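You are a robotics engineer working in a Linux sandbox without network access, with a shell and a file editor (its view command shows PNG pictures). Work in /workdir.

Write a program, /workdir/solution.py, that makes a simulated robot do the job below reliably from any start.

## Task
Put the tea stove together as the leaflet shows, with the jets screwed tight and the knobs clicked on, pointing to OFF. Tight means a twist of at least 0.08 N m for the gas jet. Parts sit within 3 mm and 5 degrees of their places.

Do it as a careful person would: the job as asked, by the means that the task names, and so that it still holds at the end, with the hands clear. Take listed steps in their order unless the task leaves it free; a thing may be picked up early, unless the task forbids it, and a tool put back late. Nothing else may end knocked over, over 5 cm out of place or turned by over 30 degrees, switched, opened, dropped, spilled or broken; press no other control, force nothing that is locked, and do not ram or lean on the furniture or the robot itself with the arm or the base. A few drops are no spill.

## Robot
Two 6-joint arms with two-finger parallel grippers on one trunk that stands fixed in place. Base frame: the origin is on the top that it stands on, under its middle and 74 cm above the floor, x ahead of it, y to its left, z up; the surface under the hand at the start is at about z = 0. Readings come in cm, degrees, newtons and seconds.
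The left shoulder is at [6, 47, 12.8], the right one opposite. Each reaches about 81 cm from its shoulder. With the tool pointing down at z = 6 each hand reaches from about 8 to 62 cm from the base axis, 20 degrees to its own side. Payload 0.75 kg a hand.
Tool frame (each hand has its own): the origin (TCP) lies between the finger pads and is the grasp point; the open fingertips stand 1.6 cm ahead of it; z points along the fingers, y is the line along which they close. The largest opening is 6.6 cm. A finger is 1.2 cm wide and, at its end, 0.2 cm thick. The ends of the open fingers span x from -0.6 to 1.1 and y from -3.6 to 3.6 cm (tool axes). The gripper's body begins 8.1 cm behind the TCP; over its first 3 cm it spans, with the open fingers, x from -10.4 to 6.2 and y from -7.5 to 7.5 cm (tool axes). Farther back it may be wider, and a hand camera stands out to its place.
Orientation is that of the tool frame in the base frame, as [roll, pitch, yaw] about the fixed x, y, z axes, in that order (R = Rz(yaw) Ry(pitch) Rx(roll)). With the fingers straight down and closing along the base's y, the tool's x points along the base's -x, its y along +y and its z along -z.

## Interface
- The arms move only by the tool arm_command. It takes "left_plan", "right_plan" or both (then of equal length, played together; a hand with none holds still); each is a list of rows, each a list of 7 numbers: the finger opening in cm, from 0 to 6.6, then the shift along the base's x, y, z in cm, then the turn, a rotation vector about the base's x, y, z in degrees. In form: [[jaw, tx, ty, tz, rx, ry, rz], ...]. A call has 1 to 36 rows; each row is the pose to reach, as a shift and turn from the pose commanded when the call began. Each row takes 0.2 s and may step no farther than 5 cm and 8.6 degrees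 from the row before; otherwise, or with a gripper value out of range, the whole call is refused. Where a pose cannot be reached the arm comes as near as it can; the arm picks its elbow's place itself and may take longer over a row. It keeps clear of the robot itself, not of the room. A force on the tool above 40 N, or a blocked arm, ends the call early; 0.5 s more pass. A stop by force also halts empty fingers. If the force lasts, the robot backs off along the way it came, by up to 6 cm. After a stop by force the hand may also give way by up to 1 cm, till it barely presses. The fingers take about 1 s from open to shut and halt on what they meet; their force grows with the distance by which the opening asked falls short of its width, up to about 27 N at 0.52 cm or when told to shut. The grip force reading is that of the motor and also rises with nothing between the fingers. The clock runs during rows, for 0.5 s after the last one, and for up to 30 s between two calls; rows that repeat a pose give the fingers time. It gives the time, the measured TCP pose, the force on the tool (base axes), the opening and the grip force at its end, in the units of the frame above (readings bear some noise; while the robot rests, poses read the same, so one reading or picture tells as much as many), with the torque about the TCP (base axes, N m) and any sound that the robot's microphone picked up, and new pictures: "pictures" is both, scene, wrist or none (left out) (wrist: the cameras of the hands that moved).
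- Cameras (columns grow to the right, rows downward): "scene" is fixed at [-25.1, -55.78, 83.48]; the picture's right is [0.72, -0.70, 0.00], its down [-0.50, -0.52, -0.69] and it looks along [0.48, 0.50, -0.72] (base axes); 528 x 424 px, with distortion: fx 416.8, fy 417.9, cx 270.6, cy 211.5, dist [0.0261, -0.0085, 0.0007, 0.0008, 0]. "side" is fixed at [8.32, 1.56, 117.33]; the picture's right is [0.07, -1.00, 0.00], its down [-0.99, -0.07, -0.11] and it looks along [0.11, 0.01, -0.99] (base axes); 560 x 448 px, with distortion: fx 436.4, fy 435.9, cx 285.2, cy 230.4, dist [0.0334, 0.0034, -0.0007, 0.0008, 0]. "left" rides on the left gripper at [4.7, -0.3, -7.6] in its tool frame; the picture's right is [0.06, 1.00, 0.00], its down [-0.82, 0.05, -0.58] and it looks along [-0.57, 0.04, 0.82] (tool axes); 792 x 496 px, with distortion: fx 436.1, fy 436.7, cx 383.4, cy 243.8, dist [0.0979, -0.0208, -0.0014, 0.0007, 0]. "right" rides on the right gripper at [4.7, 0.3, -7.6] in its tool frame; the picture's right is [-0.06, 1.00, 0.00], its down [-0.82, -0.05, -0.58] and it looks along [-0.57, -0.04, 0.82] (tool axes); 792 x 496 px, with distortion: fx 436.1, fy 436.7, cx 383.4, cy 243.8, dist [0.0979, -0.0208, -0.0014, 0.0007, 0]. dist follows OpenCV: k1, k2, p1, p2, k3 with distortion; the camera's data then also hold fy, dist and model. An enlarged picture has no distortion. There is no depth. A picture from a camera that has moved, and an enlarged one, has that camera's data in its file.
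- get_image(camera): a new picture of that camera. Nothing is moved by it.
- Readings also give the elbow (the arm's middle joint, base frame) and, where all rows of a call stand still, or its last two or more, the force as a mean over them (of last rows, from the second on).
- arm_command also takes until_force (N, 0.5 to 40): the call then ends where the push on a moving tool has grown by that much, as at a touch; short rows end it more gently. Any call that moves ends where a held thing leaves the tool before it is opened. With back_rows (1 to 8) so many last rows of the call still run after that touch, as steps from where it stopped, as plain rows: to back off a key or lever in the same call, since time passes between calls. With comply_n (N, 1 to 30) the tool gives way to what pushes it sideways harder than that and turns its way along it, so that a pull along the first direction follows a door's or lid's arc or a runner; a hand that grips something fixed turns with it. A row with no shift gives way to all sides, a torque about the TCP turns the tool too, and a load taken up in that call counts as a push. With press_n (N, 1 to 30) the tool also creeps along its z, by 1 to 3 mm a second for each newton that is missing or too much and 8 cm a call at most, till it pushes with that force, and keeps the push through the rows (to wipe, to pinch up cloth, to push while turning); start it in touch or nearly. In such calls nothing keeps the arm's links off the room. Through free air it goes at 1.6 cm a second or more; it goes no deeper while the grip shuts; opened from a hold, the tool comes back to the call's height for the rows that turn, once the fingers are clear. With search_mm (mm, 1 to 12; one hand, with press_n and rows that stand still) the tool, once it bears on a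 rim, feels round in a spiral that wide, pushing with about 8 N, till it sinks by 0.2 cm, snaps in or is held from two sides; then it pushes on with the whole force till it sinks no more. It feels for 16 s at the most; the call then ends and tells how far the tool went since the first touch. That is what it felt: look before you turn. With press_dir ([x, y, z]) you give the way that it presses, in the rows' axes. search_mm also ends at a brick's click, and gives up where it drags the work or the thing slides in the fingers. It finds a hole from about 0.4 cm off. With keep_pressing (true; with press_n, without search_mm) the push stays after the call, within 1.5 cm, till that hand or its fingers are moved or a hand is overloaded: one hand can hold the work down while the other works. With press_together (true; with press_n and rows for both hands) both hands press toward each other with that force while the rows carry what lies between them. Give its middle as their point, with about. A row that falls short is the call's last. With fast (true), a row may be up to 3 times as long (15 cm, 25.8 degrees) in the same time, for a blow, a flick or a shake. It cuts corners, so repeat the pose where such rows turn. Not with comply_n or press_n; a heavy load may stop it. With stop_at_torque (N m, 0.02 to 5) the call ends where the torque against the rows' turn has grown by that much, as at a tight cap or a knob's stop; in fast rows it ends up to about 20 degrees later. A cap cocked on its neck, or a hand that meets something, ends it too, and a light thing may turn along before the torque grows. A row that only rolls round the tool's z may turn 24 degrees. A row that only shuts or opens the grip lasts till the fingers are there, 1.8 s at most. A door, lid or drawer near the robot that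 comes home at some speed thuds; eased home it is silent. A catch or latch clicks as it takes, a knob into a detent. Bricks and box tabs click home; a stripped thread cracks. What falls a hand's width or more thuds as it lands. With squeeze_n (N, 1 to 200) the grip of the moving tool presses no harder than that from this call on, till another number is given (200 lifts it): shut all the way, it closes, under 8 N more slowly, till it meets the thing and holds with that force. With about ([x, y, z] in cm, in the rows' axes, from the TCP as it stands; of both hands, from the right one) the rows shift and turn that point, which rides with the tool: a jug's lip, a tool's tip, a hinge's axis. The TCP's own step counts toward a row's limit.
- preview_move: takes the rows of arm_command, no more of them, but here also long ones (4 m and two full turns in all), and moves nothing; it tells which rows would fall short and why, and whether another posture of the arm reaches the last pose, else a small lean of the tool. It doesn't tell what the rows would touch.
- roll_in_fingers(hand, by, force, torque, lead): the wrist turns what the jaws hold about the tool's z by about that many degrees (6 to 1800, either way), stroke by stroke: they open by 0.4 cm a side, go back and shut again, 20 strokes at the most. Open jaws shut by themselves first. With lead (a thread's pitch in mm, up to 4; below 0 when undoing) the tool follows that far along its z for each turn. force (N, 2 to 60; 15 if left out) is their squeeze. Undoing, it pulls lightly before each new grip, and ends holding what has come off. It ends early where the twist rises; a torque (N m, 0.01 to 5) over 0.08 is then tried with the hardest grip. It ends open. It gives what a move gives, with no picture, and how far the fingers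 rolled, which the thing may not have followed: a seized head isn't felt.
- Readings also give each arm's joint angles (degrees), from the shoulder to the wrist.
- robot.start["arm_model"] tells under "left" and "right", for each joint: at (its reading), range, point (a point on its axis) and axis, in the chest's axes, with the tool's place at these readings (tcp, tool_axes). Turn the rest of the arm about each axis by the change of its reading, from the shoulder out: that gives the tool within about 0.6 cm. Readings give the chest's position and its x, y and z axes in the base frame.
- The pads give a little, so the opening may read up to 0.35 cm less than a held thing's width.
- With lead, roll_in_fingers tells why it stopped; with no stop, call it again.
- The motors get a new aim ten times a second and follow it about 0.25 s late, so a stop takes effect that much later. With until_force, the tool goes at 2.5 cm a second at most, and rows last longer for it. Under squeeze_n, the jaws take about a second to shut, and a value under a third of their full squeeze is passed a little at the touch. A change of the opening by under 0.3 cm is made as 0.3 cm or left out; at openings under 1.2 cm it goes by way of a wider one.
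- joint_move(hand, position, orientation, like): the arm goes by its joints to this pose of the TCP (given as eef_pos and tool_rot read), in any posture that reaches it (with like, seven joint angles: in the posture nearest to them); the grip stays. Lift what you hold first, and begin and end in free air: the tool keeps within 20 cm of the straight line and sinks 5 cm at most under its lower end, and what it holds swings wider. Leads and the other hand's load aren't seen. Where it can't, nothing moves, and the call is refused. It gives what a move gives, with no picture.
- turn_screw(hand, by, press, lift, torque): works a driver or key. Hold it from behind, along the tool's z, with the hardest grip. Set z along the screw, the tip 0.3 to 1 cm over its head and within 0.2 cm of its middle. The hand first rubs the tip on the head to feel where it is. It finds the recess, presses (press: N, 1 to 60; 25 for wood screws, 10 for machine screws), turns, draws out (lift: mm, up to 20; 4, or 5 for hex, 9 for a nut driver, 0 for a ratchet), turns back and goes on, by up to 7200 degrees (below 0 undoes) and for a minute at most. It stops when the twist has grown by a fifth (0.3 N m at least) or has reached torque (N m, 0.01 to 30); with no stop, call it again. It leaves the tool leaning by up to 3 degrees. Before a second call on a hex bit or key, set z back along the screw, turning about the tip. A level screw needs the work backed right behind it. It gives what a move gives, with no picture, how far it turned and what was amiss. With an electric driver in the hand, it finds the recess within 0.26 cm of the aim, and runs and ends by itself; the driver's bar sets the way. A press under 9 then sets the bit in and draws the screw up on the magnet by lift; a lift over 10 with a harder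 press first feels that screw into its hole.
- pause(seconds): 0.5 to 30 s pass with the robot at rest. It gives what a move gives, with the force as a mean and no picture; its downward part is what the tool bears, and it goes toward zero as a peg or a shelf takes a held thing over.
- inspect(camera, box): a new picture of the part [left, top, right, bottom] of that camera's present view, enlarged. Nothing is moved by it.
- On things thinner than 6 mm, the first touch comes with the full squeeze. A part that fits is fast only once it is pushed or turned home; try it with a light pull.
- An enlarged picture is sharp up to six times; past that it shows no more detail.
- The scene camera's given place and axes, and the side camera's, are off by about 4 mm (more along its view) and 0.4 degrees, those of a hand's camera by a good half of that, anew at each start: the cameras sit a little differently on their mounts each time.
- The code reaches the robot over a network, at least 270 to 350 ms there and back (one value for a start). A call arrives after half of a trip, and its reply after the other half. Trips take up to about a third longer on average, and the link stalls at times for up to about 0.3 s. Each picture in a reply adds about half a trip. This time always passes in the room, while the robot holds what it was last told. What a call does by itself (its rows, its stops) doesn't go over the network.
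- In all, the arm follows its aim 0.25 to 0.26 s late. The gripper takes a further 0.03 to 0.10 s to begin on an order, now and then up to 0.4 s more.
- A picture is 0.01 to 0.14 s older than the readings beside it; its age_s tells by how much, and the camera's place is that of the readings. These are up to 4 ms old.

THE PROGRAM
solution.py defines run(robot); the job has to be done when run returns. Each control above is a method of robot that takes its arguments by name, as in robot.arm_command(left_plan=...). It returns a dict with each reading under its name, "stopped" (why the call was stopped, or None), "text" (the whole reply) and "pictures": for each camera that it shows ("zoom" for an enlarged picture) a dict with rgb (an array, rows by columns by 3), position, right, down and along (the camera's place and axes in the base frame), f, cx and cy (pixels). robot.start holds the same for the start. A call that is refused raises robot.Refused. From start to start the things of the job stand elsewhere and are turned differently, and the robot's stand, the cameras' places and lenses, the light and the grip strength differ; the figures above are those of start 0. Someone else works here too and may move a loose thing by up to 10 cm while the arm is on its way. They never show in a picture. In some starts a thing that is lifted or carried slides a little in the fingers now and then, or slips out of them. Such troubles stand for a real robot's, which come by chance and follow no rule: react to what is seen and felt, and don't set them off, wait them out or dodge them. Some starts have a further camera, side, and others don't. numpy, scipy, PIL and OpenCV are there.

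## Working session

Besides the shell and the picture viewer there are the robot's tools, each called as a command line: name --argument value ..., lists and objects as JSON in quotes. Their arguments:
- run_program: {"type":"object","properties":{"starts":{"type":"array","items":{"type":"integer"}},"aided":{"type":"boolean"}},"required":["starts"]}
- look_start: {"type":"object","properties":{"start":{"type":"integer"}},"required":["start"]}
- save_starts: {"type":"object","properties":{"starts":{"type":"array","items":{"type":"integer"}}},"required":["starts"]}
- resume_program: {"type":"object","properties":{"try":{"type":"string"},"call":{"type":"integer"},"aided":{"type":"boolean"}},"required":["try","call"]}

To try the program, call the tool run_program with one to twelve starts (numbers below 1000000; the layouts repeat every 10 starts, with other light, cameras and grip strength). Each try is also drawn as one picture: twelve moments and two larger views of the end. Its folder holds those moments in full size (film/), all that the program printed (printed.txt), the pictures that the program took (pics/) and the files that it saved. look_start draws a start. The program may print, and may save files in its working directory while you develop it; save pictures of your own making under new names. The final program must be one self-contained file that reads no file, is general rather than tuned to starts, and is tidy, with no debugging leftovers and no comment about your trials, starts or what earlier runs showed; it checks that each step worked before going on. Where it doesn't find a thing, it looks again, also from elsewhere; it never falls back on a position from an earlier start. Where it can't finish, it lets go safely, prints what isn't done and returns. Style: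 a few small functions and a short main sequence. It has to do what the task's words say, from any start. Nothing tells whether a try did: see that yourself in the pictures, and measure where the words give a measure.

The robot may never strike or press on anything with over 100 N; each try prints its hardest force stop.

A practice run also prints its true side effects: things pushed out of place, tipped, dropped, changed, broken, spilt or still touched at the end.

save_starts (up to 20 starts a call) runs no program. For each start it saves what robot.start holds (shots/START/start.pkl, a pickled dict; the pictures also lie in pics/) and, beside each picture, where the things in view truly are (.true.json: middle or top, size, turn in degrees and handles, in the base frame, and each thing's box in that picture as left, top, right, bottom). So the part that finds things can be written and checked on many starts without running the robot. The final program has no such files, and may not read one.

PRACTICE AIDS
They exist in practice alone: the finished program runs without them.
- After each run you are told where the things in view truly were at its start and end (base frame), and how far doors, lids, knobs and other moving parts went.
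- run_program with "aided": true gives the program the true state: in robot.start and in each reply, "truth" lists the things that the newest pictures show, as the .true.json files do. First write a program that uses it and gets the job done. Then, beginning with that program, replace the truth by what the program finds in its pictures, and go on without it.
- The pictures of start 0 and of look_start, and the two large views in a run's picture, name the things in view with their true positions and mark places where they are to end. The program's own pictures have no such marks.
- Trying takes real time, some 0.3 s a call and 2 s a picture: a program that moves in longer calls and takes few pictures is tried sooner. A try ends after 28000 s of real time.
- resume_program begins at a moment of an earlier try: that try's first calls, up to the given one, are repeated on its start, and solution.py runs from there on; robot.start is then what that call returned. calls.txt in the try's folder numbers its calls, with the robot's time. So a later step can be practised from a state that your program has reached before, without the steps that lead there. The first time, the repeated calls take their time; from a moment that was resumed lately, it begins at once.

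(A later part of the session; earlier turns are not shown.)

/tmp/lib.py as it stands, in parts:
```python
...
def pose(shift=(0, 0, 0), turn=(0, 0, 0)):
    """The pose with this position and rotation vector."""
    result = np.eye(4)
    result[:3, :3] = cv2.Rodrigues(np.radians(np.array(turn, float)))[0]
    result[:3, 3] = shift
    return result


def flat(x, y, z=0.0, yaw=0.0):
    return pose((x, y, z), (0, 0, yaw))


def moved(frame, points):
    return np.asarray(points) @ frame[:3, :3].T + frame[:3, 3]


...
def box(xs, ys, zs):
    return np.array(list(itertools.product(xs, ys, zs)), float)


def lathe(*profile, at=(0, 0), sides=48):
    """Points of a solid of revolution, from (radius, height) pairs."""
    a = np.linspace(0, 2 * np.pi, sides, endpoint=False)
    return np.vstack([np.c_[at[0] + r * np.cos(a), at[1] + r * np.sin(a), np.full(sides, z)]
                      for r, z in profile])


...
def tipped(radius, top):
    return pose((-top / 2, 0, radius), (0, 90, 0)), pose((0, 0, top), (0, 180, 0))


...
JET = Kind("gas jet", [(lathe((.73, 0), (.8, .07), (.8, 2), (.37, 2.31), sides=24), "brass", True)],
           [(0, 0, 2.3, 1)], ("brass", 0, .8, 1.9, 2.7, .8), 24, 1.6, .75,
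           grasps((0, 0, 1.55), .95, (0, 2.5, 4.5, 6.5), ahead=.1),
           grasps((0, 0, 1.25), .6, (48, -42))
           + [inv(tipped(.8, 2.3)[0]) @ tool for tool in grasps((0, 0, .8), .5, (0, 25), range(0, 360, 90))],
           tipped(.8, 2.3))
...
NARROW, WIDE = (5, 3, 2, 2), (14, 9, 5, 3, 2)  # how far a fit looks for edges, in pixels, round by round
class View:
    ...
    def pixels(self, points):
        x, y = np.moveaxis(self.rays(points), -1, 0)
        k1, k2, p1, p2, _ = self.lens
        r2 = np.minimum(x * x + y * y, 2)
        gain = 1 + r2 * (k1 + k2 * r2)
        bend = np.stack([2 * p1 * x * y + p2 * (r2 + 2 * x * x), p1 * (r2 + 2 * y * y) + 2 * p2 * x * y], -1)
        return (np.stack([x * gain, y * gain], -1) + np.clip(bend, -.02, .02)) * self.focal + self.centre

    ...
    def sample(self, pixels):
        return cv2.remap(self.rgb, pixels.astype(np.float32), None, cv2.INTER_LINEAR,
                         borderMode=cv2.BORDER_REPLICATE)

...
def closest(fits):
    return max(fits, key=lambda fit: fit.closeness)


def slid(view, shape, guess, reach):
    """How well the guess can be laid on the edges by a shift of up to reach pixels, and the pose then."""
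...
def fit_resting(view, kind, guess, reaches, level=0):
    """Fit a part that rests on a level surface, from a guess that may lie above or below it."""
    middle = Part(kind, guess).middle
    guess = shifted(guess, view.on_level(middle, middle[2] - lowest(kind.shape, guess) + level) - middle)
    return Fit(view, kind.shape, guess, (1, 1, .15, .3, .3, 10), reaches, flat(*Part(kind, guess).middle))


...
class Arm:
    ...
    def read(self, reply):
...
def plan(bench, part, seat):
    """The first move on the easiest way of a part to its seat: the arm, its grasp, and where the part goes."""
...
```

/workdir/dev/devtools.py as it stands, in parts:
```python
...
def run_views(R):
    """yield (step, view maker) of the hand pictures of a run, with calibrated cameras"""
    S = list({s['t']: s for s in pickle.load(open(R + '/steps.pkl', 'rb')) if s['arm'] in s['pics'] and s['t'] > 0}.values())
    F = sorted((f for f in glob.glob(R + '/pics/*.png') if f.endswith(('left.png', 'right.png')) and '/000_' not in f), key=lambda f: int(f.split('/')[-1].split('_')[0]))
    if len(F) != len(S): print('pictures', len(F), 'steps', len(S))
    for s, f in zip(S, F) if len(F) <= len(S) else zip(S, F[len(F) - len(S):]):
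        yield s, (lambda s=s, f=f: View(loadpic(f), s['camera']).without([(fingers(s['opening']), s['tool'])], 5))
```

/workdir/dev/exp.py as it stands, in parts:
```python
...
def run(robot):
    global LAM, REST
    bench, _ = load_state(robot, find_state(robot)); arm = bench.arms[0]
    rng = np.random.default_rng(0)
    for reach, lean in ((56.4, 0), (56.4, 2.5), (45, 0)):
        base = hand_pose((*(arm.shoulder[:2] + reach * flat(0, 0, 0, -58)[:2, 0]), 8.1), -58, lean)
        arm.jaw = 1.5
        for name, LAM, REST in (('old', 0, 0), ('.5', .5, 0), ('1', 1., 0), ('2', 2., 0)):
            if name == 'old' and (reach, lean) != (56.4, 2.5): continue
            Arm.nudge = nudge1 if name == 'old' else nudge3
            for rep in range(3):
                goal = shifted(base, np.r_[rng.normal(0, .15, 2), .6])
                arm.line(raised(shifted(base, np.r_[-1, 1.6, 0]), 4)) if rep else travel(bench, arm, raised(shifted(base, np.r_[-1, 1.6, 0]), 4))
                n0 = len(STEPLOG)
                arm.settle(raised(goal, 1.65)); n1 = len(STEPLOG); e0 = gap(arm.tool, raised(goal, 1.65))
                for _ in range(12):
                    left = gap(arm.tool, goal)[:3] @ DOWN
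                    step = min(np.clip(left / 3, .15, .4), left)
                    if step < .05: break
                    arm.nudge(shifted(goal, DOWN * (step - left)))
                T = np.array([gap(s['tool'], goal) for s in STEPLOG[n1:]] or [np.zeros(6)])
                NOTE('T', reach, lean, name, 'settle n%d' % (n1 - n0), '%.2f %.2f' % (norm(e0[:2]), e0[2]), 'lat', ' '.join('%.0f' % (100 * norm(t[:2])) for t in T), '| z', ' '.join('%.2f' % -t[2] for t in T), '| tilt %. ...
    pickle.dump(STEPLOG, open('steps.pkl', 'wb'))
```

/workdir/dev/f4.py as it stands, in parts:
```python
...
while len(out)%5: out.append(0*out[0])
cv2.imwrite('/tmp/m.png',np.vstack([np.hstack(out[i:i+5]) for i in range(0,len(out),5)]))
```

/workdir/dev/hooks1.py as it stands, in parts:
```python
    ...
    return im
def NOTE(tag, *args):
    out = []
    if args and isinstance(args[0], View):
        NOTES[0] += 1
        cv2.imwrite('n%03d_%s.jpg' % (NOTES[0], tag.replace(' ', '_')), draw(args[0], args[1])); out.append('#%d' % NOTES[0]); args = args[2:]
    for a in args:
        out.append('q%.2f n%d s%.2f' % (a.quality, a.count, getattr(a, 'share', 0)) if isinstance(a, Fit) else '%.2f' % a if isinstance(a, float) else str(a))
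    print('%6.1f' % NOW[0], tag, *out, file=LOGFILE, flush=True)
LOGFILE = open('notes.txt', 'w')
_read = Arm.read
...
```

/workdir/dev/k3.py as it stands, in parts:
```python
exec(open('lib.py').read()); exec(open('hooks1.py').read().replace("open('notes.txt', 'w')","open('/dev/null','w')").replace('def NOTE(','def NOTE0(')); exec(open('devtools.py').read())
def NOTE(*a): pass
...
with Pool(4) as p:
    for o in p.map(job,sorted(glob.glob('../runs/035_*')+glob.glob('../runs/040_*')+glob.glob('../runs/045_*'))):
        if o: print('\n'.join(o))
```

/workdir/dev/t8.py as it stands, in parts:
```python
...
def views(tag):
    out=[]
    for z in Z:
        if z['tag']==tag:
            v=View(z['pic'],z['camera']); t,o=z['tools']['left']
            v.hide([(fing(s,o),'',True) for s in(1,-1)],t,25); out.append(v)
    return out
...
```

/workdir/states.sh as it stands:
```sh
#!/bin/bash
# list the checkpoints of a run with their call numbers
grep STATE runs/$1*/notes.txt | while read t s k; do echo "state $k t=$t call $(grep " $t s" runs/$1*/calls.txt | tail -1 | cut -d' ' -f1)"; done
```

run_program --starts '[60,61,62,63,64,65,66,67,68,69]'

```text
start 60: the program ran to its end; ended at 1882 s after 1167 calls; force stops 0; side effects: none; picture: runs/049_start60/film.png
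truly, at the start (base frame, cm): pan support middle [35.1, 32.7, 3.3], turned -142.0 degrees; mixer cup middle [9.7, 23.4, 1.5], turned 100.0 degrees; large flame crown middle [6.3, -32.3, 1.0], turned 170.0 degrees; large burner cap middle [22.5, 50.7, 0.9], turned 11.0 degrees; pan support middle [47.0, -26.6, 3.3], turned 16.0 degrees; mixer cup middle [26.1, -33.1, 1.5], turned 5.0 degrees; small flame crown middle [8.3, 12.4, 1.0], turned -176.0 degrees; small burner cap middle [24.5, -24.2, 0.9], turned -174.0 degrees; spill pan middle [14.3, -3.7, 1.3], turned -106.0 degrees; gas jet middle [15.0, 6.9, 0.8], turned 169.0 degrees; gas knob middle [28.8, 19.2, 1.3], turned 160.0 degrees; gas jet middle [33.1, -32.5, 0.8], turned -31.0 degrees; gas knob middle [10.7, -15.4, 1.3], turned -150.0 degrees
truly, at the end (base frame, cm): pan support middle [37.0, 8.4, 8.3], turned -180.0 degrees; mixer cup middle [36.9, 8.5, 7.0], turned 137.0 degrees; large flame crown middle [36.9, 8.4, 8.7], turned 67.0 degrees; large burner cap middle [36.9, 8.5, 9.9], turned -96.0 degrees; pan support middle [37.0, -8.5, 8.3], turned 0.0 degrees; mixer cup middle [36.9, -8.4, 7.0], turned 33.0 degrees; small flame crown middle [36.8, -8.4, 8.7], turned 135.0 degrees; small burner cap middle [36.9, -8.4, 9.9], turned -175.0 degrees; spill pan middle [27.7, 0.1, 1.6], turned -90.0 degrees; gas jet middle [36.9, 8.5, 6.7], turned 18.0 degrees; gas knob middle [26.9, 14.0, 6.4], turned -91.0 degrees; gas jet middle [36.9, -8.5, 6.7], turned -29.0 degrees; gas knob middle [26.9, -14.0, 6.4], turned -90.0 degrees
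ALL DONE []
real 2010s, cpu 74s, sim 1882s, calls 1183

start 61: the program ran to its end; ended at 2060 s after 1195 calls; force stops 0; side effects: none; picture: runs/049_start61/film.png
truly, at the start (base frame, cm): pan support middle [49.2, 31.7, 3.3], turned 128.0 degrees; mixer cup middle [20.2, 30.1, 1.5], turned 53.0 degrees; large flame crown middle [16.6, -31.2, 1.0], turned 156.0 degrees; large burner cap middle [53.6, 46.7, 0.9], turned -110.0 degrees; pan support middle [36.7, -29.4, 3.3], turned 100.0 degrees; mixer cup middle [34.6, -46.8, 1.5], turned -84.0 degrees; small flame crown middle [42.9, 52.3, 1.0], turned 62.0 degrees; small burner cap middle [20.3, -44.0, 0.9], turned 3.0 degrees; spill pan middle [19.0, -0.4, 1.3], turned -79.0 degrees; gas jet middle [23.7, 13.5, 0.8], turned -168.0 degrees; gas knob middle [33.2, 30.1, 1.3], turned -54.0 degrees; gas jet middle [54.4, -15.6, 0.8], turned -73.0 degrees; gas knob middle [19.7, -14.6, 1.3], turned -42.0 degrees
truly, at the end (base frame, cm): pan support middle [41.9, 13.4, 8.3], turned 90.0 degrees; mixer cup middle [41.9, 13.5, 7.0], turned 52.0 degrees; large flame crown middle [41.8, 13.5, 8.7], turned -158.0 degrees; large burner cap middle [41.9, 13.4, 9.9], turned 173.0 degrees; pan support middle [41.9, -3.4, 8.3], turned 90.0 degrees; mixer cup middle [41.9, -3.5, 7.0], turned -44.0 degrees; small flame crown middle [42.0, -3.5, 8.7], turned -15.0 degrees; small burner cap middle [42.0, -3.5, 9.9], turned 4.0 degrees; spill pan middle [32.7, 4.9, 1.6], turned -90.0 degrees; gas jet middle [41.9, 13.5, 6.7], turned -153.0 degrees; gas knob middle [31.9, 19.0, 6.4], turned -90.0 degrees; gas jet middle [41.9, -3.5, 6.7], turned -163.0 degrees; gas knob middle [31.9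, -9.0, 6.4], turned -90.0 degrees
ALL DONE []
real 2183s, cpu 100s, sim 2060s, calls 1211

start 62: the program ran to its end; ended at 2126 s after 1264 calls; force stops 0; side effects: none; picture: runs/049_start62/film.png
truly, at the start (base frame, cm): pan support middle [45.1, 21.3, 3.3], turned 126.0 degrees; mixer cup middle [21.1, 17.9, 1.5], turned -56.0 degrees; large flame crown middle [31.5, -50.8, 1.0], turned -22.0 degrees; large burner cap middle [43.3, 41.5, 0.9], turned -96.0 degrees; pan support middle [49.0, -37.7, 3.3], turned -50.0 degrees; mixer cup middle [42.0, -55.6, 1.5], turned 39.0 degrees; small flame crown middle [33.4, 38.4, 1.0], turned -17.0 degrees; small burner cap middle [32.1, -29.4, 0.9], turned 55.0 degrees; spill pan middle [18.5, -25.2, 1.3], turned 41.0 degrees; gas jet middle [25.1, 7.0, 0.8], turned 106.0 degrees; gas knob middle [26.8, -6.0, 1.3], turned -132.0 degrees; gas jet middle [16.2, -3.9, 0.8], turned 16.0 degrees; gas knob middle [24.1, -13.9, 1.3], turned 66.0 degrees
truly, at the end (base frame, cm): pan support middle [41.9, 3.6, 8.3], turned 180.0 degrees; mixer cup middle [41.8, 3.4, 7.0], turned -34.0 degrees; large flame crown middle [41.8, 3.4, 8.7], turned 43.0 degrees; large burner cap middle [41.8, 3.5, 9.9], turned -124.0 degrees; pan support middle [42.0, -13.4, 8.3], turned 0.0 degrees; mixer cup middle [41.9, -13.5, 7.0], turned 90.0 degrees; small flame crown middle [41.9, -13.5, 8.7], turned -102.0 degrees; small burner cap middle [41.9, -13.5, 9.9], turned 55.0 degrees; spill pan middle [32.7, -4.9, 1.6], turned -90.0 degrees; gas jet middle [41.9, 3.5, 6.7], turned -150.0 degrees; gas knob middle [31.9, -19.0, 6.4], turned -90.0 degrees; gas jet middle [41.9, -13.5, 6.7], turned 57.0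 degrees; gas knob middle [31.9, 9.0, 6.4], turned -90.0 degrees
Trying again, as the gas jet is not where it was.
Trying again, as the left arm stopped: stopped in row 4 (left hand): the held thing left the tool; the commanded pose is now the measured one.
ALL DONE []
real 2216s, cpu 101s, sim 2126s, calls 1280

start 63: the program ran to its end; ended at 2374 s after 1608 calls; force stops 0; side effects: none; picture: runs/049_start63/film.png
truly, at the start (base frame, cm): pan support middle [45.4, 23.5, 3.3], turned 144.0 degrees; mixer cup middle [34.3, 39.3, 1.5], turned -64.0 degrees; large flame crown middle [17.4, -29.8, 1.0], turned 76.0 degrees; large burner cap middle [23.6, 6.2, 0.9], turned 91.0 degrees; pan support middle [52.8, -35.9, 3.3], turned -175.0 degrees; mixer cup middle [32.8, -31.8, 1.5], turned -91.0 degrees; small flame crown middle [21.5, 31.3, 1.0], turned 81.0 degrees; small burner cap middle [24.0, -46.1, 0.9], turned -157.0 degrees; spill pan middle [17.2, -9.6, 1.3], turned 93.0 degrees; gas jet middle [19.4, 18.0, 0.8], turned 147.0 degrees; gas knob middle [59.6, 2.8, 1.3], turned 53.0 degrees; gas jet middle [27.1, -14.2, 0.8], turned 94.0 degrees; gas knob middle [20.2, -19.8, 1.3], turned 19.0 degrees; leaflet middle [74.8, -14.0, 13.3], turned -85.0 degrees
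truly, at the end (base frame, cm): pan support middle [45.4, 23.5, 3.3], turned 144.0 degrees; mixer cup middle [34.3, 39.3, 1.5], turned -64.0 degrees; large flame crown middle [17.4, -29.8, 1.0], turned 76.0 degrees; large burner cap middle [23.6, 6.2, 0.9], turned 91.0 degrees; pan support middle [52.8, -35.9, 3.3], turned -175.0 degrees; mixer cup middle [32.8, -31.8, 1.5], turned -91.0 degrees; small flame crown middle [21.5, 31.3, 1.0], turned 81.0 degrees; small burner cap middle [24.0, -46.1, 0.9], turned -157.0 degrees; spill pan middle [16.8, -9.8, 1.3], turned 91.0 degrees; gas jet middle [41.9, 3.5, 6.7], turned -164.0 degrees; gas knob middle [59.6, 2.8, 1.3], turned 53.0 degrees; gas jet middle [37.3, -28.1, 1.2], turned 166.0 degrees; gas knob middle [20.2, -19.8, 1.3], turned 19.0 degrees
Trying again, as the right arm stopped: stopped in row 4 (right hand): the held thing left the tool; the commanded pose is now the measured one.
Trying again, as the gas jet does not go into its seat.
Trying again, as the gas jet does not go into its seat.
Trying again, as the gas jet does not go into its seat.
Trying again, as the gas jet does not go into its seat.
Trying again, as the gas jet does not go into its seat.
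Trying again, as the gas jet does not go into its seat.
Trying again, as the gas jet does not go into its seat.
Trying again, as the gas jet does not go into its seat.
Trying again, as the gas jet does not go into its seat.
Trying again, as the gas jet does not go into its seat.
Trying again, as the gas jet does not go into its seat.
TROUBLE 1 gas jet
real 2662s, cpu 116s, sim 2374s, calls 1624

start 64: the program ran to its end; ended at 1810 s after 1062 calls; force stops 0; side effects: none; picture: runs/049_start64/film.png
truly, at the start (base frame, cm): pan support middle [40.1, 27.5, 3.3], turned -163.0 degrees; mixer cup middle [12.6, 19.4, 1.5], turned -110.0 degrees; large flame crown middle [18.6, -31.0, 1.0], turned 174.0 degrees; large burner cap middle [42.0, 43.6, 0.9], turned -11.0 degrees; pan support middle [41.2, -28.8, 3.3], turned -82.0 degrees; mixer cup middle [38.4, -46.5, 1.5], turned 124.0 degrees; small flame crown middle [29.0, 50.7, 1.0], turned -166.0 degrees; small burner cap middle [20.0, -16.8, 0.9], turned 31.0 degrees; spill pan middle [15.7, 1.0, 1.3], turned -171.0 degrees; gas jet middle [17.3, 13.2, 0.8], turned 3.0 degrees; gas knob middle [8.7, -14.8, 1.3], turned 177.0 degrees; gas jet middle [26.9, -34.3, 0.8], turned -91.0 degrees; gas knob middle [12.7, -22.8, 1.3], turned -39.0 degrees
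truly, at the end (base frame, cm): pan support middle [36.9, 8.4, 8.3], turned 180.0 degrees; mixer cup middle [36.9, 8.5, 7.0], turned -90.0 degrees; large flame crown middle [36.9, 8.5, 8.7], turned 167.0 degrees; large burner cap middle [36.9, 8.4, 9.9], turned -10.0 degrees; pan support middle [36.9, -8.6, 8.3], turned -90.0 degrees; mixer cup middle [36.9, -8.6, 7.0], turned 172.0 degrees; small flame crown middle [36.9, -8.5, 8.7], turned -150.0 degrees; small burner cap middle [36.9, -8.5, 9.9], turned 46.0 degrees; spill pan middle [27.7, -0.1, 1.6], turned -90.0 degrees; gas jet middle [36.9, 8.5, 6.7], turned -146.0 degrees; gas knob middle [26.9, 14.0, 6.4], turned -90.0 degrees; gas jet middle [36.9, -8.5, 6.7], turned 149.0 degrees; gas knob middle [26.9, -14.0, 6.4], turned -91.0 degrees
Trying again, as the large flame crown is not where it was.
ALL DONE []
real 1952s, cpu 70s, sim 1810s, calls 1078

start 65: the program ran to its end; ended at 2026 s after 1205 calls; force stops 0; side effects: none; picture: runs/049_start65/film.png
truly, at the start (base frame, cm): pan support middle [52.3, 23.4, 3.3], turned 178.0 degrees; mixer cup middle [39.5, 17.8, 1.5], turned 23.0 degrees; large flame crown middle [8.6, -31.7, 1.0], turned -132.0 degrees; large burner cap middle [20.4, 13.1, 0.9], turned -160.0 degrees; pan support middle [46.5, -39.6, 3.3], turned 143.0 degrees; mixer cup middle [33.5, -54.9, 1.5], turned 110.0 degrees; small flame crown middle [31.0, 30.1, 1.0], turned 108.0 degrees; small burner cap middle [22.8, -35.6, 0.9], turned 102.0 degrees; spill pan middle [10.0, -14.3, 1.3], turned 23.0 degrees; gas jet middle [22.5, 3.3, 0.8], turned -49.0 degrees; gas knob middle [24.9, -12.3, 1.3], turned -85.0 degrees; gas jet middle [28.3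, -40.7, 0.8], turned -2.0 degrees; gas knob middle [31.6, -30.1, 1.3], turned 118.0 degrees
truly, at the end (base frame, cm): pan support middle [41.8, -1.4, 8.3], turned 180.0 degrees; mixer cup middle [41.9, -1.5, 7.0], turned 2.0 degrees; large flame crown middle [41.9, -1.6, 8.7], turned -53.0 degrees; large burner cap middle [41.9, -1.6, 9.9], turned -145.0 degrees; pan support middle [42.0, -18.5, 8.3], turned 179.0 degrees; mixer cup middle [41.9, -18.5, 7.0], turned 158.0 degrees; small flame crown middle [41.9, -18.5, 8.7], turned 50.0 degrees; small burner cap middle [41.8, -18.5, 9.9], turned 125.0 degrees; spill pan middle [32.7, -10.1, 1.6], turned -90.0 degrees; gas jet middle [41.9, -1.5, 6.7], turned -28.0 degrees; gas knob middle [31.9, 4.0, 6.4], turned -90.0 degrees; gas jet middle [41.9, -18.5, 6.7], turned -62.0 degrees; gas knob middle [31.9, -24.0, 6.4], turned -90.0 degrees
Trying again, as the large flame crown is not where it was.
ALL DONE []
real 2117s, cpu 75s, sim 2026s, calls 1221

start 66: the program ran to its end; ended at 1970 s after 1198 calls; force stops 0; side effects: none; picture: runs/049_start66/film.png
truly, at the start (base frame, cm): pan support middle [42.4, 42.5, 3.3], turned 100.0 degrees; mixer cup middle [17.1, 29.3, 1.5], turned 160.0 degrees; large flame crown middle [9.4, -29.4, 1.0], turned 59.0 degrees; large burner cap middle [20.6, 50.5, 0.9], turned -154.0 degrees; pan support middle [33.7, -17.2, 3.3], turned 22.0 degrees; mixer cup middle [10.5, -4.4, 1.5], turned 165.0 degrees; small flame crown middle [40.1, 58.7, 1.0], turned 92.0 degrees; small burner cap middle [44.8, -32.9, 0.9], turned 62.0 degrees; spill pan middle [17.6, 6.7, 1.3], turned 63.0 degrees; gas jet middle [42.5, 31.1, 0.8], turned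 158.0 degrees; gas knob middle [48.3, 22.7, 1.3], turned 86.0 degrees; gas jet middle [21.6, -14.6, 0.8], turned -52.0 degrees; gas knob middle [38.7, -43.9, 1.3], turned 3.0 degrees
truly, at the end (base frame, cm): pan support middle [36.9, 18.5, 8.3], turned 90.0 degrees; mixer cup middle [36.9, 18.5, 7.0], turned 166.0 degrees; large flame crown middle [36.9, 18.5, 8.7], turned 135.0 degrees; large burner cap middle [36.9, 18.4, 9.9], turned 40.0 degrees; pan support middle [36.9, 1.4, 8.3], turned 0.0 degrees; mixer cup middle [36.9, 1.4, 7.0], turned 124.0 degrees; small flame crown middle [36.9, 1.5, 8.7], turned 4.0 degrees; small burner cap middle [36.9, 1.5, 9.9], turned 99.0 degrees; spill pan middle [27.7, 9.9, 1.6], turned -90.0 degrees; gas jet middle [36.9, 18.5, 6.7], turned -148.0 degrees; gas knob middle [26.9, 24.0, 6.4], turned -90.0 degrees; gas jet middle [36.9, 1.5, 6.7], turned -157.0 degrees; gas knob middle [26.9, -4.0, 6.4], turned -90.0 degrees
ALL DONE []
real 2135s, cpu 69s, sim 1970s, calls 1214

start 67: the program ran to its end; ended at 2156 s after 1227 calls; force stops 0; side effects: none; picture: runs/049_start67/film.png
truly, at the start (base frame, cm): pan support middle [47.6, 25.6, 3.3], turned -11.0 degrees; mixer cup middle [26.2, 26.4, 1.5], turned -167.0 degrees; large flame crown middle [21.1, -57.0, 1.0], turned 108.0 degrees; large burner cap middle [32.3, 44.9, 0.9], turned 23.0 degrees; pan support middle [50.8, -39.6, 3.3], turned 56.0 degrees; mixer cup middle [13.7, -29.7, 1.5], turned 126.0 degrees; small flame crown middle [23.3, 34.8, 1.0], turned 72.0 degrees; small burner cap middle [34.3, -40.3, 0.9], turned 27.0 degrees; spill pan middle [20.4, -8.0, 1.3], turned -77.0 degrees; gas jet middle [25.6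, 13.2, 0.8], turned -162.0 degrees; gas knob middle [22.8, 6.9, 1.3], turned -43.0 degrees; gas jet middle [16.2, 1.7, 0.8], turned 134.0 degrees; gas knob middle [23.1, -30.8, 1.3], turned 93.0 degrees; leaflet middle [66.4, -6.5, 13.3], turned -83.0 degrees
truly, at the end (base frame, cm): pan support middle [41.9, 3.5, 8.3], turned 0.0 degrees; mixer cup middle [41.9, 3.4, 7.0], turned -179.0 degrees; large flame crown middle [41.8, 3.5, 8.7], turned -29.0 degrees; large burner cap middle [41.8, 3.5, 9.9], turned -23.0 degrees; pan support middle [41.9, -13.5, 8.3], turned 90.0 degrees; mixer cup middle [41.9, -13.5, 7.0], turned 76.0 degrees; small flame crown middle [41.9, -13.5, 8.7], turned -27.0 degrees; small burner cap middle [41.9, -13.5, 9.9], turned 42.0 degrees; spill pan middle [32.7, -4.9, 1.6], turned -90.0 degrees; gas jet middle [41.9, 3.5, 6.7], turned 42.0 degrees; gas knob middle [31.9, 9.0, 6.4], turned -89.0 degrees; gas jet middle [41.9, -13.5, 6.7], turned 143.0 degrees; gas knob middle [31.9, -19.0, 6.4], turned -90.0 degrees
Trying again, as the fingers missed the spill pan.
Trying again, as the fingers missed the spill pan.
ALL DONE []
real 2203s, cpu 104s, sim 2156s, calls 1243

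start 68: the program ran to its end; ended at 1825 s after 1134 calls; force stops 0; side effects: none; picture: runs/049_start68/film.png
truly, at the start (base frame, cm): pan support middle [49.0, 35.8, 3.3], turned 17.0 degrees; mixer cup middle [26.9, 39.4, 1.5], turned 99.0 degrees; large flame crown middle [60.1, -32.9, 1.0], turned -90.0 degrees; large burner cap middle [15.1, 33.5, 0.9], turned 3.0 degrees; pan support middle [40.7, -22.8, 3.3], turned -90.0 degrees; mixer cup middle [18.1, 5.9, 1.5], turned -80.0 degrees; small flame crown middle [19.4, 19.2, 1.0], turned -106.0 degrees; small burner cap middle [42.7, -39.0, 0.9], turned 39.0 degrees; spill pan middle [26.1, -19.6, 1.3], turned 165.0 degrees; gas jet middle [36.7, 42.9, 0.8], turned -160.0 degrees; gas knob middle [24.5, 52.0, 1.3], turned 69.0 degrees; gas jet middle [36.1, -39.5, 0.8], turned -66.0 degrees; gas knob middle [25.9, -35.1, 1.3], turned 154.0 degrees
truly, at the end (base frame, cm): pan support middle [41.9, 13.4, 8.3], turned 0.0 degrees; mixer cup middle [41.9, 13.5, 7.0], turned 79.0 degrees; large flame crown middle [41.8, 13.5, 8.7], turned 151.0 degrees; large burner cap middle [41.9, 13.5, 9.9], turned 14.0 degrees; pan support middle [42.0, -3.5, 8.3], turned -90.0 degrees; mixer cup middle [41.9, -3.5, 7.0], turned -102.0 degrees; small flame crown middle [41.9, -3.6, 8.7], turned -106.0 degrees; small burner cap middle [41.8, -3.6, 9.9], turned 71.0 degrees; spill pan middle [32.7, 4.9, 1.6], turned -90.0 degrees; gas jet middle [41.9, 13.5, 6.7], turned 6.0 degrees; gas knob middle [31.9, 19.0, 6.4], turned -90.0 degrees; gas jet middle [41.9, -3.5, 6.7], turned -24.0 degrees; gas knob middle [31.9, -9.0, 6.4], turned -90.0 degrees
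ALL DONE []
real 1940s, cpu 69s, sim 1825s, calls 1150

start 69: the program ran to its end; ended at 2147 s after 1214 calls; force stops 0; side effects: none; picture: runs/049_start69/film.png
truly, at the start (base frame, cm): pan support middle [44.5, 30.7, 3.3], turned 18.0 degrees; mixer cup middle [29.1, 39.5, 1.5], turned -51.0 degrees; large flame crown middle [30.5, -54.3, 1.0], turned 144.0 degrees; large burner cap middle [40.3, 45.8, 0.9], turned -97.0 degrees; pan support middle [50.6, -35.4, 3.3], turned 155.0 degrees; mixer cup middle [53.0, -16.7, 1.5], turned -167.0 degrees; small flame crown middle [25.4, 1.9, 1.0], turned 1.0 degrees; small burner cap middle [31.5, -30.3, 0.9], turned -86.0 degrees; spill pan middle [18.7, -31.3, 1.3], turned 100.0 degrees; gas jet middle [25.2, -3.7, 0.8], turned 137.0 degrees; gas knob middle [16.5, 1.2, 1.3], turned -78.0 degrees; gas jet middle [34.2, -36.7, 0.8], turned 5.0 degrees; gas knob middle [21.3, -12.1, 1.3], turned -74.0 degrees; leaflet middle [71.7, 7.3, 13.3], turned -97.0 degrees
truly, at the end (base frame, cm): pan support middle [41.9, 3.6, 8.3], turned 0.0 degrees; mixer cup middle [41.9, 3.5, 7.0], turned -74.0 degrees; large flame crown middle [41.8, 3.4, 8.7], turned 141.0 degrees; large burner cap middle [41.8, 3.4, 9.9], turned -126.0 degrees; pan support middle [41.9, -13.6, 8.3], turned 180.0 degrees; mixer cup middle [41.9, -13.5, 7.0], turned 57.0 degrees; small flame crown middle [41.9, -13.5, 8.7], turned 47.0 degrees; small burner cap middle [41.9, -13.6, 9.9], turned -56.0 degrees; spill pan middle [32.7, -5.0, 1.6], turned -90.0 degrees; gas jet middle [41.9, 3.5, 6.7], turned -87.0 degrees; gas knob middle [31.9, 9.0, 6.4], turned -90.0 degrees; gas jet middle [41.9, -13.5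, 6.7], turned -18.0 degrees; gas knob middle [31.9, -19.0, 6.4], turned -90.0 degrees
Trying again, as the right arm stopped: stopped in row 5 (right hand): the held thing left the tool; the commanded pose is now the measured one.
Trying again, as the pan support is not where it was.
ALL DONE []
real 2286s, cpu 109s, sim 2147s, calls 1230
```

```bash
cd /workdir; ./states.sh 049_start63; sed -n '/STATE 1$/,$p' runs/049_start63/notes.txt | grep -v -E " (stove|reply) " | cut -c1-215 | head -48
```

```text
state 0 t=325.3 call 146
state 1 t=600.3 call 321
 600.3 STATE 1
 620.3 seen #37 0.9s gas jet 26.8,-14.1,0.7 t90 q1.00
 620.3 plan gas jet right [ 26.81 -14.14   0.67] [ 58.56  38.58   1.74 125.82   0.01  15.     0.  ] [ 14.15 -20.     0.8 ]
 633.8 pick #38 q0.86 n42 s1.00 [-0.    0.03 -0.   -0.04 -0.    0.7 ]
 646.3   adv [ 0.04  0.02 -0.03 -0.68 -0.16  0.03] 1.99:4 1.58:5 1.11:4 0.78:5 0.57:5 0.35:4 0.22:4 0.18:5 0.03:5
 648.0 gripped 2.24 [ 0.04  0.02 -0.   -0.68 -0.05  0.03]
 652.0 RETRY the right arm stopped: stopped in row 4 (right hand): the held thing left the tool; the commanded pose is now the measured one
 670.3 seen #39 0.9s gas jet 23.3,-10.1,1.1 t0 q0.95
 670.3 plan gas jet right [ 23.32 -10.09   1.07] [ 65.17  40.8    2.19 101.5    0.05  -0.01  -0.  ] seat
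 682.3 pick #40 q0.94 n37 s1.00 [-0.03 -0.1   0.14  0.03 -0.01  1.27]
 692.9   adv [-0.   -0.04  0.14 -0.04  0.4  -0.6 ] 1.84:5 1.45:5 0.93:4 0.52:4 0.36:4 0.34:4 0.11:4 -0.14:3
 694.8 gripped 1.48 [ 0.05  0.04  0.22  0.11  0.24 -0.6 ]
 709.0 held #41 q1.00 n21 s0.41 [ 0.04  0.06 -0.15 -0.22  0.19 -0.03]
 712.8 held #43 q0.86 n21 s0.41 [-0.01  0.    0.02 -0.   -0.08 -0.85]
 723.6   adv [-0.03 -0.   -1.02  0.33 -0.27  0.03] 1.22:-1 1.11:4 1.02:4
 727.7 held #45 q1.00 n21 s0.41 [ 0.01  0.   -0.02 -0.19 -0.05  0.03]
 730.2 held #47 q0.81 n21 s0.41 [-0.01 -0.    0.01  0.01 -0.08 -0.66]
 740.0   adv [-0.18  0.11 -0.98  0.08  0.1   0.17] 1.17:2 0.98:10 0.98:5
 744.0 held #49 q0.86 n21 s0.41 [ 0.01  0.   -0.02  0.03  0.01 -0.49]
 747.5 held #51 q0.85 n20 s0.39 [-0.01 -0.    0.01  0.11 -0.03 -0.38]
 751.9   adv [-0.04  0.02 -1.01  0.52  0.09 -0.07] 1.10:2 1.01:8 1.01:2
 756.0 held #53 q0.95 n20 s0.39 [ 0.01 -0.   -0.02 -0.06 -0.09  0.03]
 760.6 held #55 q0.84 n19 s0.37 [-0.01 -0.    0.03 -0.17  0.    0.16]
 767.1   adv [-0.08 -0.09 -0.97  0.07 -0.04  0.12] 0.99:2 0.99:1 0.98:2 0.97:10 0.97:3
 769.9 RETRY the gas jet does not go into its seat
 781.6 held #57 q0.75 n20 s0.44 [-0.26  0.01  0.53  0.6  -8.72 -0.42]
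 796.1   adv [ 0.   -0.13  0.31 -0.45  0.29  0.25] 0.98:3 0.80:4 0.75:4 0.46:4 0.32:3 0.13:4 -0.02:5 -0.16:4 -0.26:5 -0.31:12 -0.31:0
 796.1 set down -0.31
 808.8 seen #58 1.5s gas jet 13.1,-20.1,1.1 t0 q0.74
 808.8 plan gas jet right [ 13.06 -20.05   1.11] [75.6  28.02  2.23 13.26  0.04 -0.02 -0.  ] seat
 816.7 pick #59 q0.95 n37 s1.00 [-0.05  0.03  0.22 -0.05  0.   -0.13]
 825.2   adv [ 0.02 -0.17 -0.04 -0.87  0.29 -0.07] 1.68:5 1.24:4 0.81:4 0.56:5 0.26:5 0.09:4 0.04:2
 826.9 gripped 1.48 [ 0.08 -0.09 -0.03 -0.67  0.27 -0.07]
 837.6 held #60 q1.00 n21 s0.43 [0.02 0.1  0.04 0.16 0.05 0.21]
 844.5 held #62 q0.86 n21 s0.43 [-0.01 -0.    0.02 -0.01 -0.07 -0.47]
 856.1   adv [-0.04 -0.09 -0.88 -0.63  0.65 -0.25] 1.31:1 1.06:3 0.87:5 0.87:9 0.88:5
 860.0 held #64 q0.89 n21 s0.43 [ 0.02 -0.   -0.02  0.19  0.17 -0.54]
 863.6 held #66 q0.81 n21 s0.43 [-0.    0.    0.    0.02  0.05  0.23]
 874.4   adv [ 0.01 -0.01 -0.92 -0.75  0.76  0.22] 1.41:4 1.10:3 0.99:3 0.91:2 0.91:3 0.91:6 0.92:7 0.92:6
 878.5 held #68 q0.87 n21 s0.43 [ 0.   -0.    0.    0.26  0.08  0.07]
 881.1 held #70 q0.86 n21 s0.43 [-0.02 -0.    0.02  0.   -0.02  0.25]
 889.6   adv [-0.05  0.03 -0.85  0.06  0.26 -0.18] 1.23:4 1.05:4 1.02:4 0.96:3 0.85:8 0.85:2
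 893.6 held #72 q0.89 n22 s0.45 [ 0.02  0.01 -0.04  0.03  0.14 -0.08]
 897.2 held #74 q0.88 n21 s0.43 [-0.02 -0.01  0.03  0.02  0.03  0.13]
 912.2   adv [ 0.01 -0.04 -0.88  0.29 -0.45  0.04] 1.50:2 1.26:4 1.07:3 0.98:4 0.92:4 0.87:10 0.88:2
 914.8 RETRY the gas jet does not go into its seat
 927.0 held #76 q0.76 n20 s0.42 [-0.04 -0.01  0.11 -0.26 -0.28 -0.43]
 937.9   adv [-0.08 -0.22  0.   -0.12  0.61  0.17] 1.00:5 0.80:5 0.66:4 0.62:4 0.41:5 0.05:4 0.03:4 0.00:11 -0.00:0
```

```bash
cd /workdir/dev; cat > crop.py <<'EOF'
exec(open('lib.py').read()); exec(open('hooks1.py').read().replace("open('notes.txt', 'w')","open('/dev/null','w')").replace('def NOTE(','def NOTE0(')); exec(open('devtools.py').read())
import sys
def NOTE(*a): pass
R=sys.argv[1]; views={round(s['t'],1):(s,mk) for s,mk in run_views(R)}
tiles=[]
for a in sys.argv[2:]:
    t,x,y,z=map(float,a.split(',')); s,mk=views[t]; v=mk()
    p=np.array([x,y,z]) if z>=0 else moved(s['tool'],(0,0,1.2)); c=v.pixels(p); r=2.4*436/norm(v.camera[:3,3]-p)
    g=np.dstack(np.meshgrid(np.linspace(-r,r,320),np.linspace(-r,r,320)))+c
    im=np.clip(v.sample(g)[:,:,::-1],0,255).astype(np.uint8).copy(); cv2.putText(im,'%.1f'%t,(3,14),0,.5,(0,255,255)); tiles.append(im)
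while len(tiles)%4: tiles.append(0*tiles[0])
cv2.imwrite('/tmp/m.png',np.vstack([np.hstack(tiles[i:i+4]) for i in range(0,len(tiles),4)]))
EOF
grep -E " (seen|pick) " ../runs/049_start63/notes.txt | tail -26 | cut -c1-80 | head -8; grep -E " (seen|pick|plan) " ../runs/049_start63/notes.txt | head -32 | tail -9 | cut -c1-110
python3 crop.py ../runs/049_start63 670.3,23.3,-10.1,1.2 682.3,23.3,-10.1,1.2 709.0,0,0,-1 712.8,0,0,-1 808.8,13.1,-20.1,1.2 816.7,13.1,-20.1,1.2 781.6,0,0,-1 837.6,0,0,-1
```

```text
1668.0 seen #180 1.8s gas knob 59.3,2.9,1.2 t0 q0.94
1677.2 seen #181 1.5s 
1686.2 seen #182 1.1s 
1693.3 seen #183 1.5s small flame crown 21.0,31.4,1.1 t0 q0.85
1701.7 seen #184 0.9s 
1709.0 seen #185 1.5s 
1717.2 seen #186 2.0s 
1733.9 seen #187 1.2s 
 341.7 plan gas jet left [19.02 17.98  0.64] [-63.05  32.2    1.82  29.51  -0.    -0.03   0.  ] [13.   25.15  
 349.5 pick #24 q0.96 n47 s1.00 [ 0.04 -0.01  0.04  0.    0.02  0.95]
 386.3 plan gas jet left [12.98 23.87  0.81] [-70.78  25.26   1.59 -18.94   0.09  42.01   0.04] [13. 20.  0.]
 392.8 pick #26 q0.91 n43 s1.00 [ 0.15  0.04 -0.2  -0.02  0.01 -0.98]
 434.0 plan gas jet left [13.01 19.94  1.15] [-72.6   27.93   2.3   -3.1    0.04  -2.36  -0.  ] seat
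 445.9 pick #28 q0.97 n39 s1.00 [-0.02 -0.1  -0.1   0.01 -0.04  2.36]
 620.3 seen #37 0.9s gas jet 26.8,-14.1,0.7 t90 q1.00
 620.3 plan gas jet right [ 26.81 -14.14   0.67] [ 58.56  38.58   1.74 125.82   0.01  15.     0.  ] [ 14.15 -2
 633.8 pick #38 q0.86 n42 s1.00 [-0.    0.03 -0.   -0.04 -0.    0.7 ]
```

View /tmp/m.png

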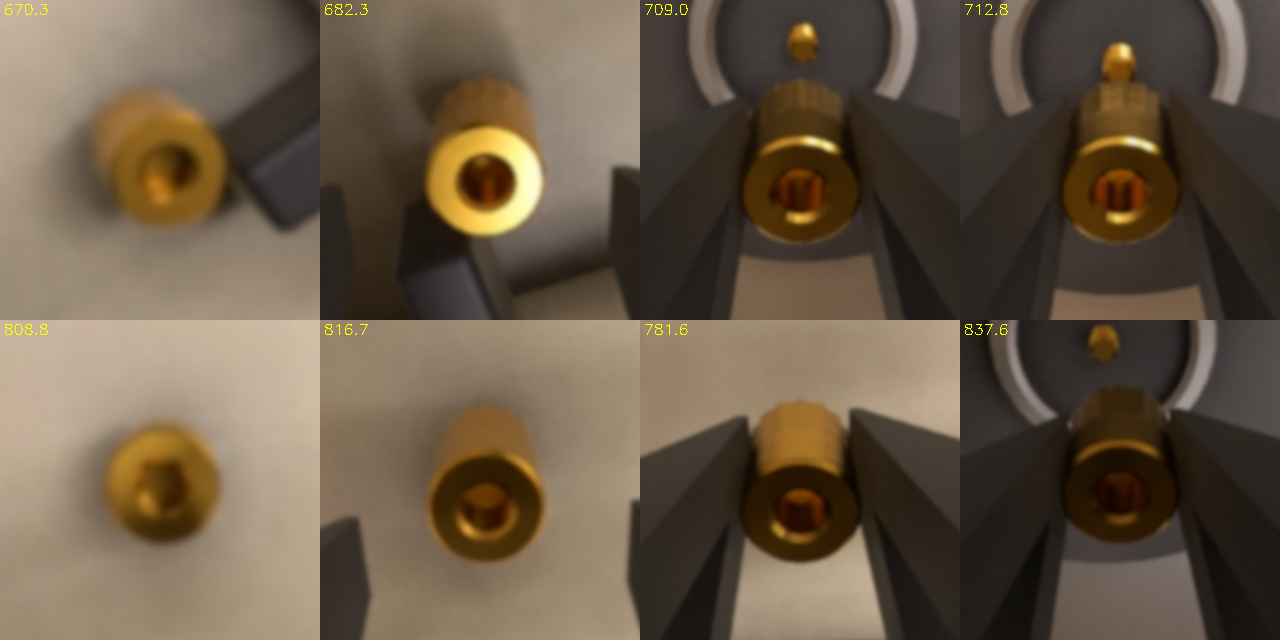

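```bash
cd /workdir/dev; cat > j3.py <<'EOF'
exec(open('lib.py').read()); exec(open('hooks1.py').read().replace("open('notes.txt', 'w')","open('/dev/null','w')").replace('def NOTE(','def NOTE0(')); exec(open('devtools.py').read())
def NOTE(*a): pass
from multiprocessing import Pool
def hole(view, end):
    steps = np.arange(-.15, .16, .05)
    circles = box(steps, steps, [0])[:, None] + lathe((.28, 0), (.48, 0), sides=24)
    inside, outside = np.split(np.log(view.sample(view.pixels(moved(end, circles))) + 10), 2, axis=1)
    return np.percentile(abs(inside - outside).max(axis=2), 30, axis=1).max()
def job(R):
    out=[]; views={round(s['t'],1):(s,mk) for s,mk in run_views(R)}; plan=None
    for l in open(R+'/notes.txt'):
        w=l.split()
        if w[1]=='plan': plan=l
        if w[1]!='pick' or 'gas jet' not in plan: continue
        t=float(w[0]); m=np.array(plan.split('[')[1].split(']')[0].split(),float)
        if m[2]<.98 or t not in views: continue
        s,mk=views[t]; view=mk()
        g=flat(m[0],m[1],m[2]-1.15)
        fits=[closest(fit_resting(view,JET,slid(view,JET.shape,q,45)[1],r) for r in (NARROW,WIDE)) for q in (g,g@JET.tipped[1])]
        if max(f.quality for f in fits)<.7: continue
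        eye=moved(inv(fits[0].pose),view.camera[:3,3])
        c=view.pixels(moved(fits[0].pose,(0,0,1.5))); r=2*436/norm(eye)
        im=np.clip(view.sample(np.dstack(np.meshgrid(np.linspace(-r,r,128),np.linspace(-r,r,128)))+c)[:,:,::-1],0,255).astype(np.uint8).copy()
        h=hole(view,fits[0].pose@flat(0,0,2.3))
        cv2.putText(im,'%.2f %.2f'%(h,fits[1].closeness-fits[0].closeness),(2,12),0,.42,(255,0,0))
        out.append((R[8:],t,eye[2]/norm(eye),h,fits[1].closeness-fits[0].closeness,im))
    return out
with Pool(4) as p: O=sum(p.map(job,sorted(glob.glob('../runs/035_*')+glob.glob('../runs/040_*')+glob.glob('../runs/045_*')+glob.glob('../runs/049_*'))),[])
O.sort(key=lambda o:-o[3]); print(len(O))
print(' '.join('%s:%.2f/%.2f'%(o[0][-2:],o[3],o[4]) for o in O)); print(min(o[2] for o in O))
T=[o[5] for o in O[:40]]
cv2.imwrite('/tmp/m.png',np.vstack([np.hstack(T[i:i+10]) for i in range(0,40,10)]))
EOF
python3 j3.py
```

```text
102
63:1.87/-0.01 32:0.72/0.01 63:0.64/0.01 32:0.63/0.02 32:0.63/-0.00 63:0.62/-0.01 46:0.62/-0.01 63:0.61/-0.00 63:0.61/-0.02 63:0.60/0.00 32:0.60/0.01 32:0.60/0.00 46:0.59/-0.01 63:0.59/0.00 46:0.58/-0.01 63:0.57/-0.00 63:0.57/0.01 63:0.56/-0.01 46:0.56/-0.02 46:0.56/-0.02 32:0.55/0.01 32:0.54/0.00 35:0.54/-0.04 61:0.53/-0.03 46:0.53/0.00 53:0.53/-0.03 46:0.53/0.00 32:0.52/0.01 63:0.51/0.01 46:0.49/-0.02 65:0.49/0.01 32:0.48/0.01 45:0.47/-0.06 57:0.47/-0.02 35:0.46/0.01 43:0.45/0.00 62:0.45/-0.02 37:0.44/-0.02 39:0.43/-0.03 48:0.43/-0.03 45:0.43/-0.03 55:0.43/-0.03 59:0.42/-0.03 59:0.41/-0.03 67:0.41/-0.01 42:0.41/-0.01 41:0.41/-0.02 48:0.41/-0.03 66:0.40/-0.02 62:0.40/-0.01 52:0.40/-0.01 61:0.40/-0.02 64:0.39/-0.04 57:0.38/-0.01 59:0.38/-0.04 40:0.37/-0.00 65:0.37/-0.04 47:0.36/-0.02 42:0.36/-0.01 51:0.36/-0.03 44:0.36/-0.01 63:0.35/-0.01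 51:0.35/-0.02 37:0.35/-0.02 67:0.35/-0.02 43:0.35/-0.01 60:0.34/-0.03 34:0.34/-0.03 33:0.34/-0.01 55:0.34/-0.02 56:0.33/-0.02 69:0.33/-0.03 59:0.33/-0.04 69:0.33/-0.03 60:0.33/-0.01 47:0.33/-0.02 31:0.32/-0.02 64:0.31/-0.06 30:0.31/-0.02 36:0.31/-0.01 56:0.31/-0.02 31:0.31/-0.02 49:0.30/-0.02 49:0.30/0.01 68:0.30/-0.04 39:0.30/-0.04 68:0.29/0.00 46:0.29/-0.02 33:0.29/-0.03 48:0.29/-0.04 53:0.29/-0.01 47:0.28/-0.02 38:0.28/-0.01 50:0.28/-0.03 36:0.28/-0.02 58:0.27/-0.02 58:0.27/-0.02 45:0.27/-0.04 42:0.26/-0.03 54:0.26/-0.02 38:0.26/-0.02 44:0.25/-0.03
0.916304851401345
```

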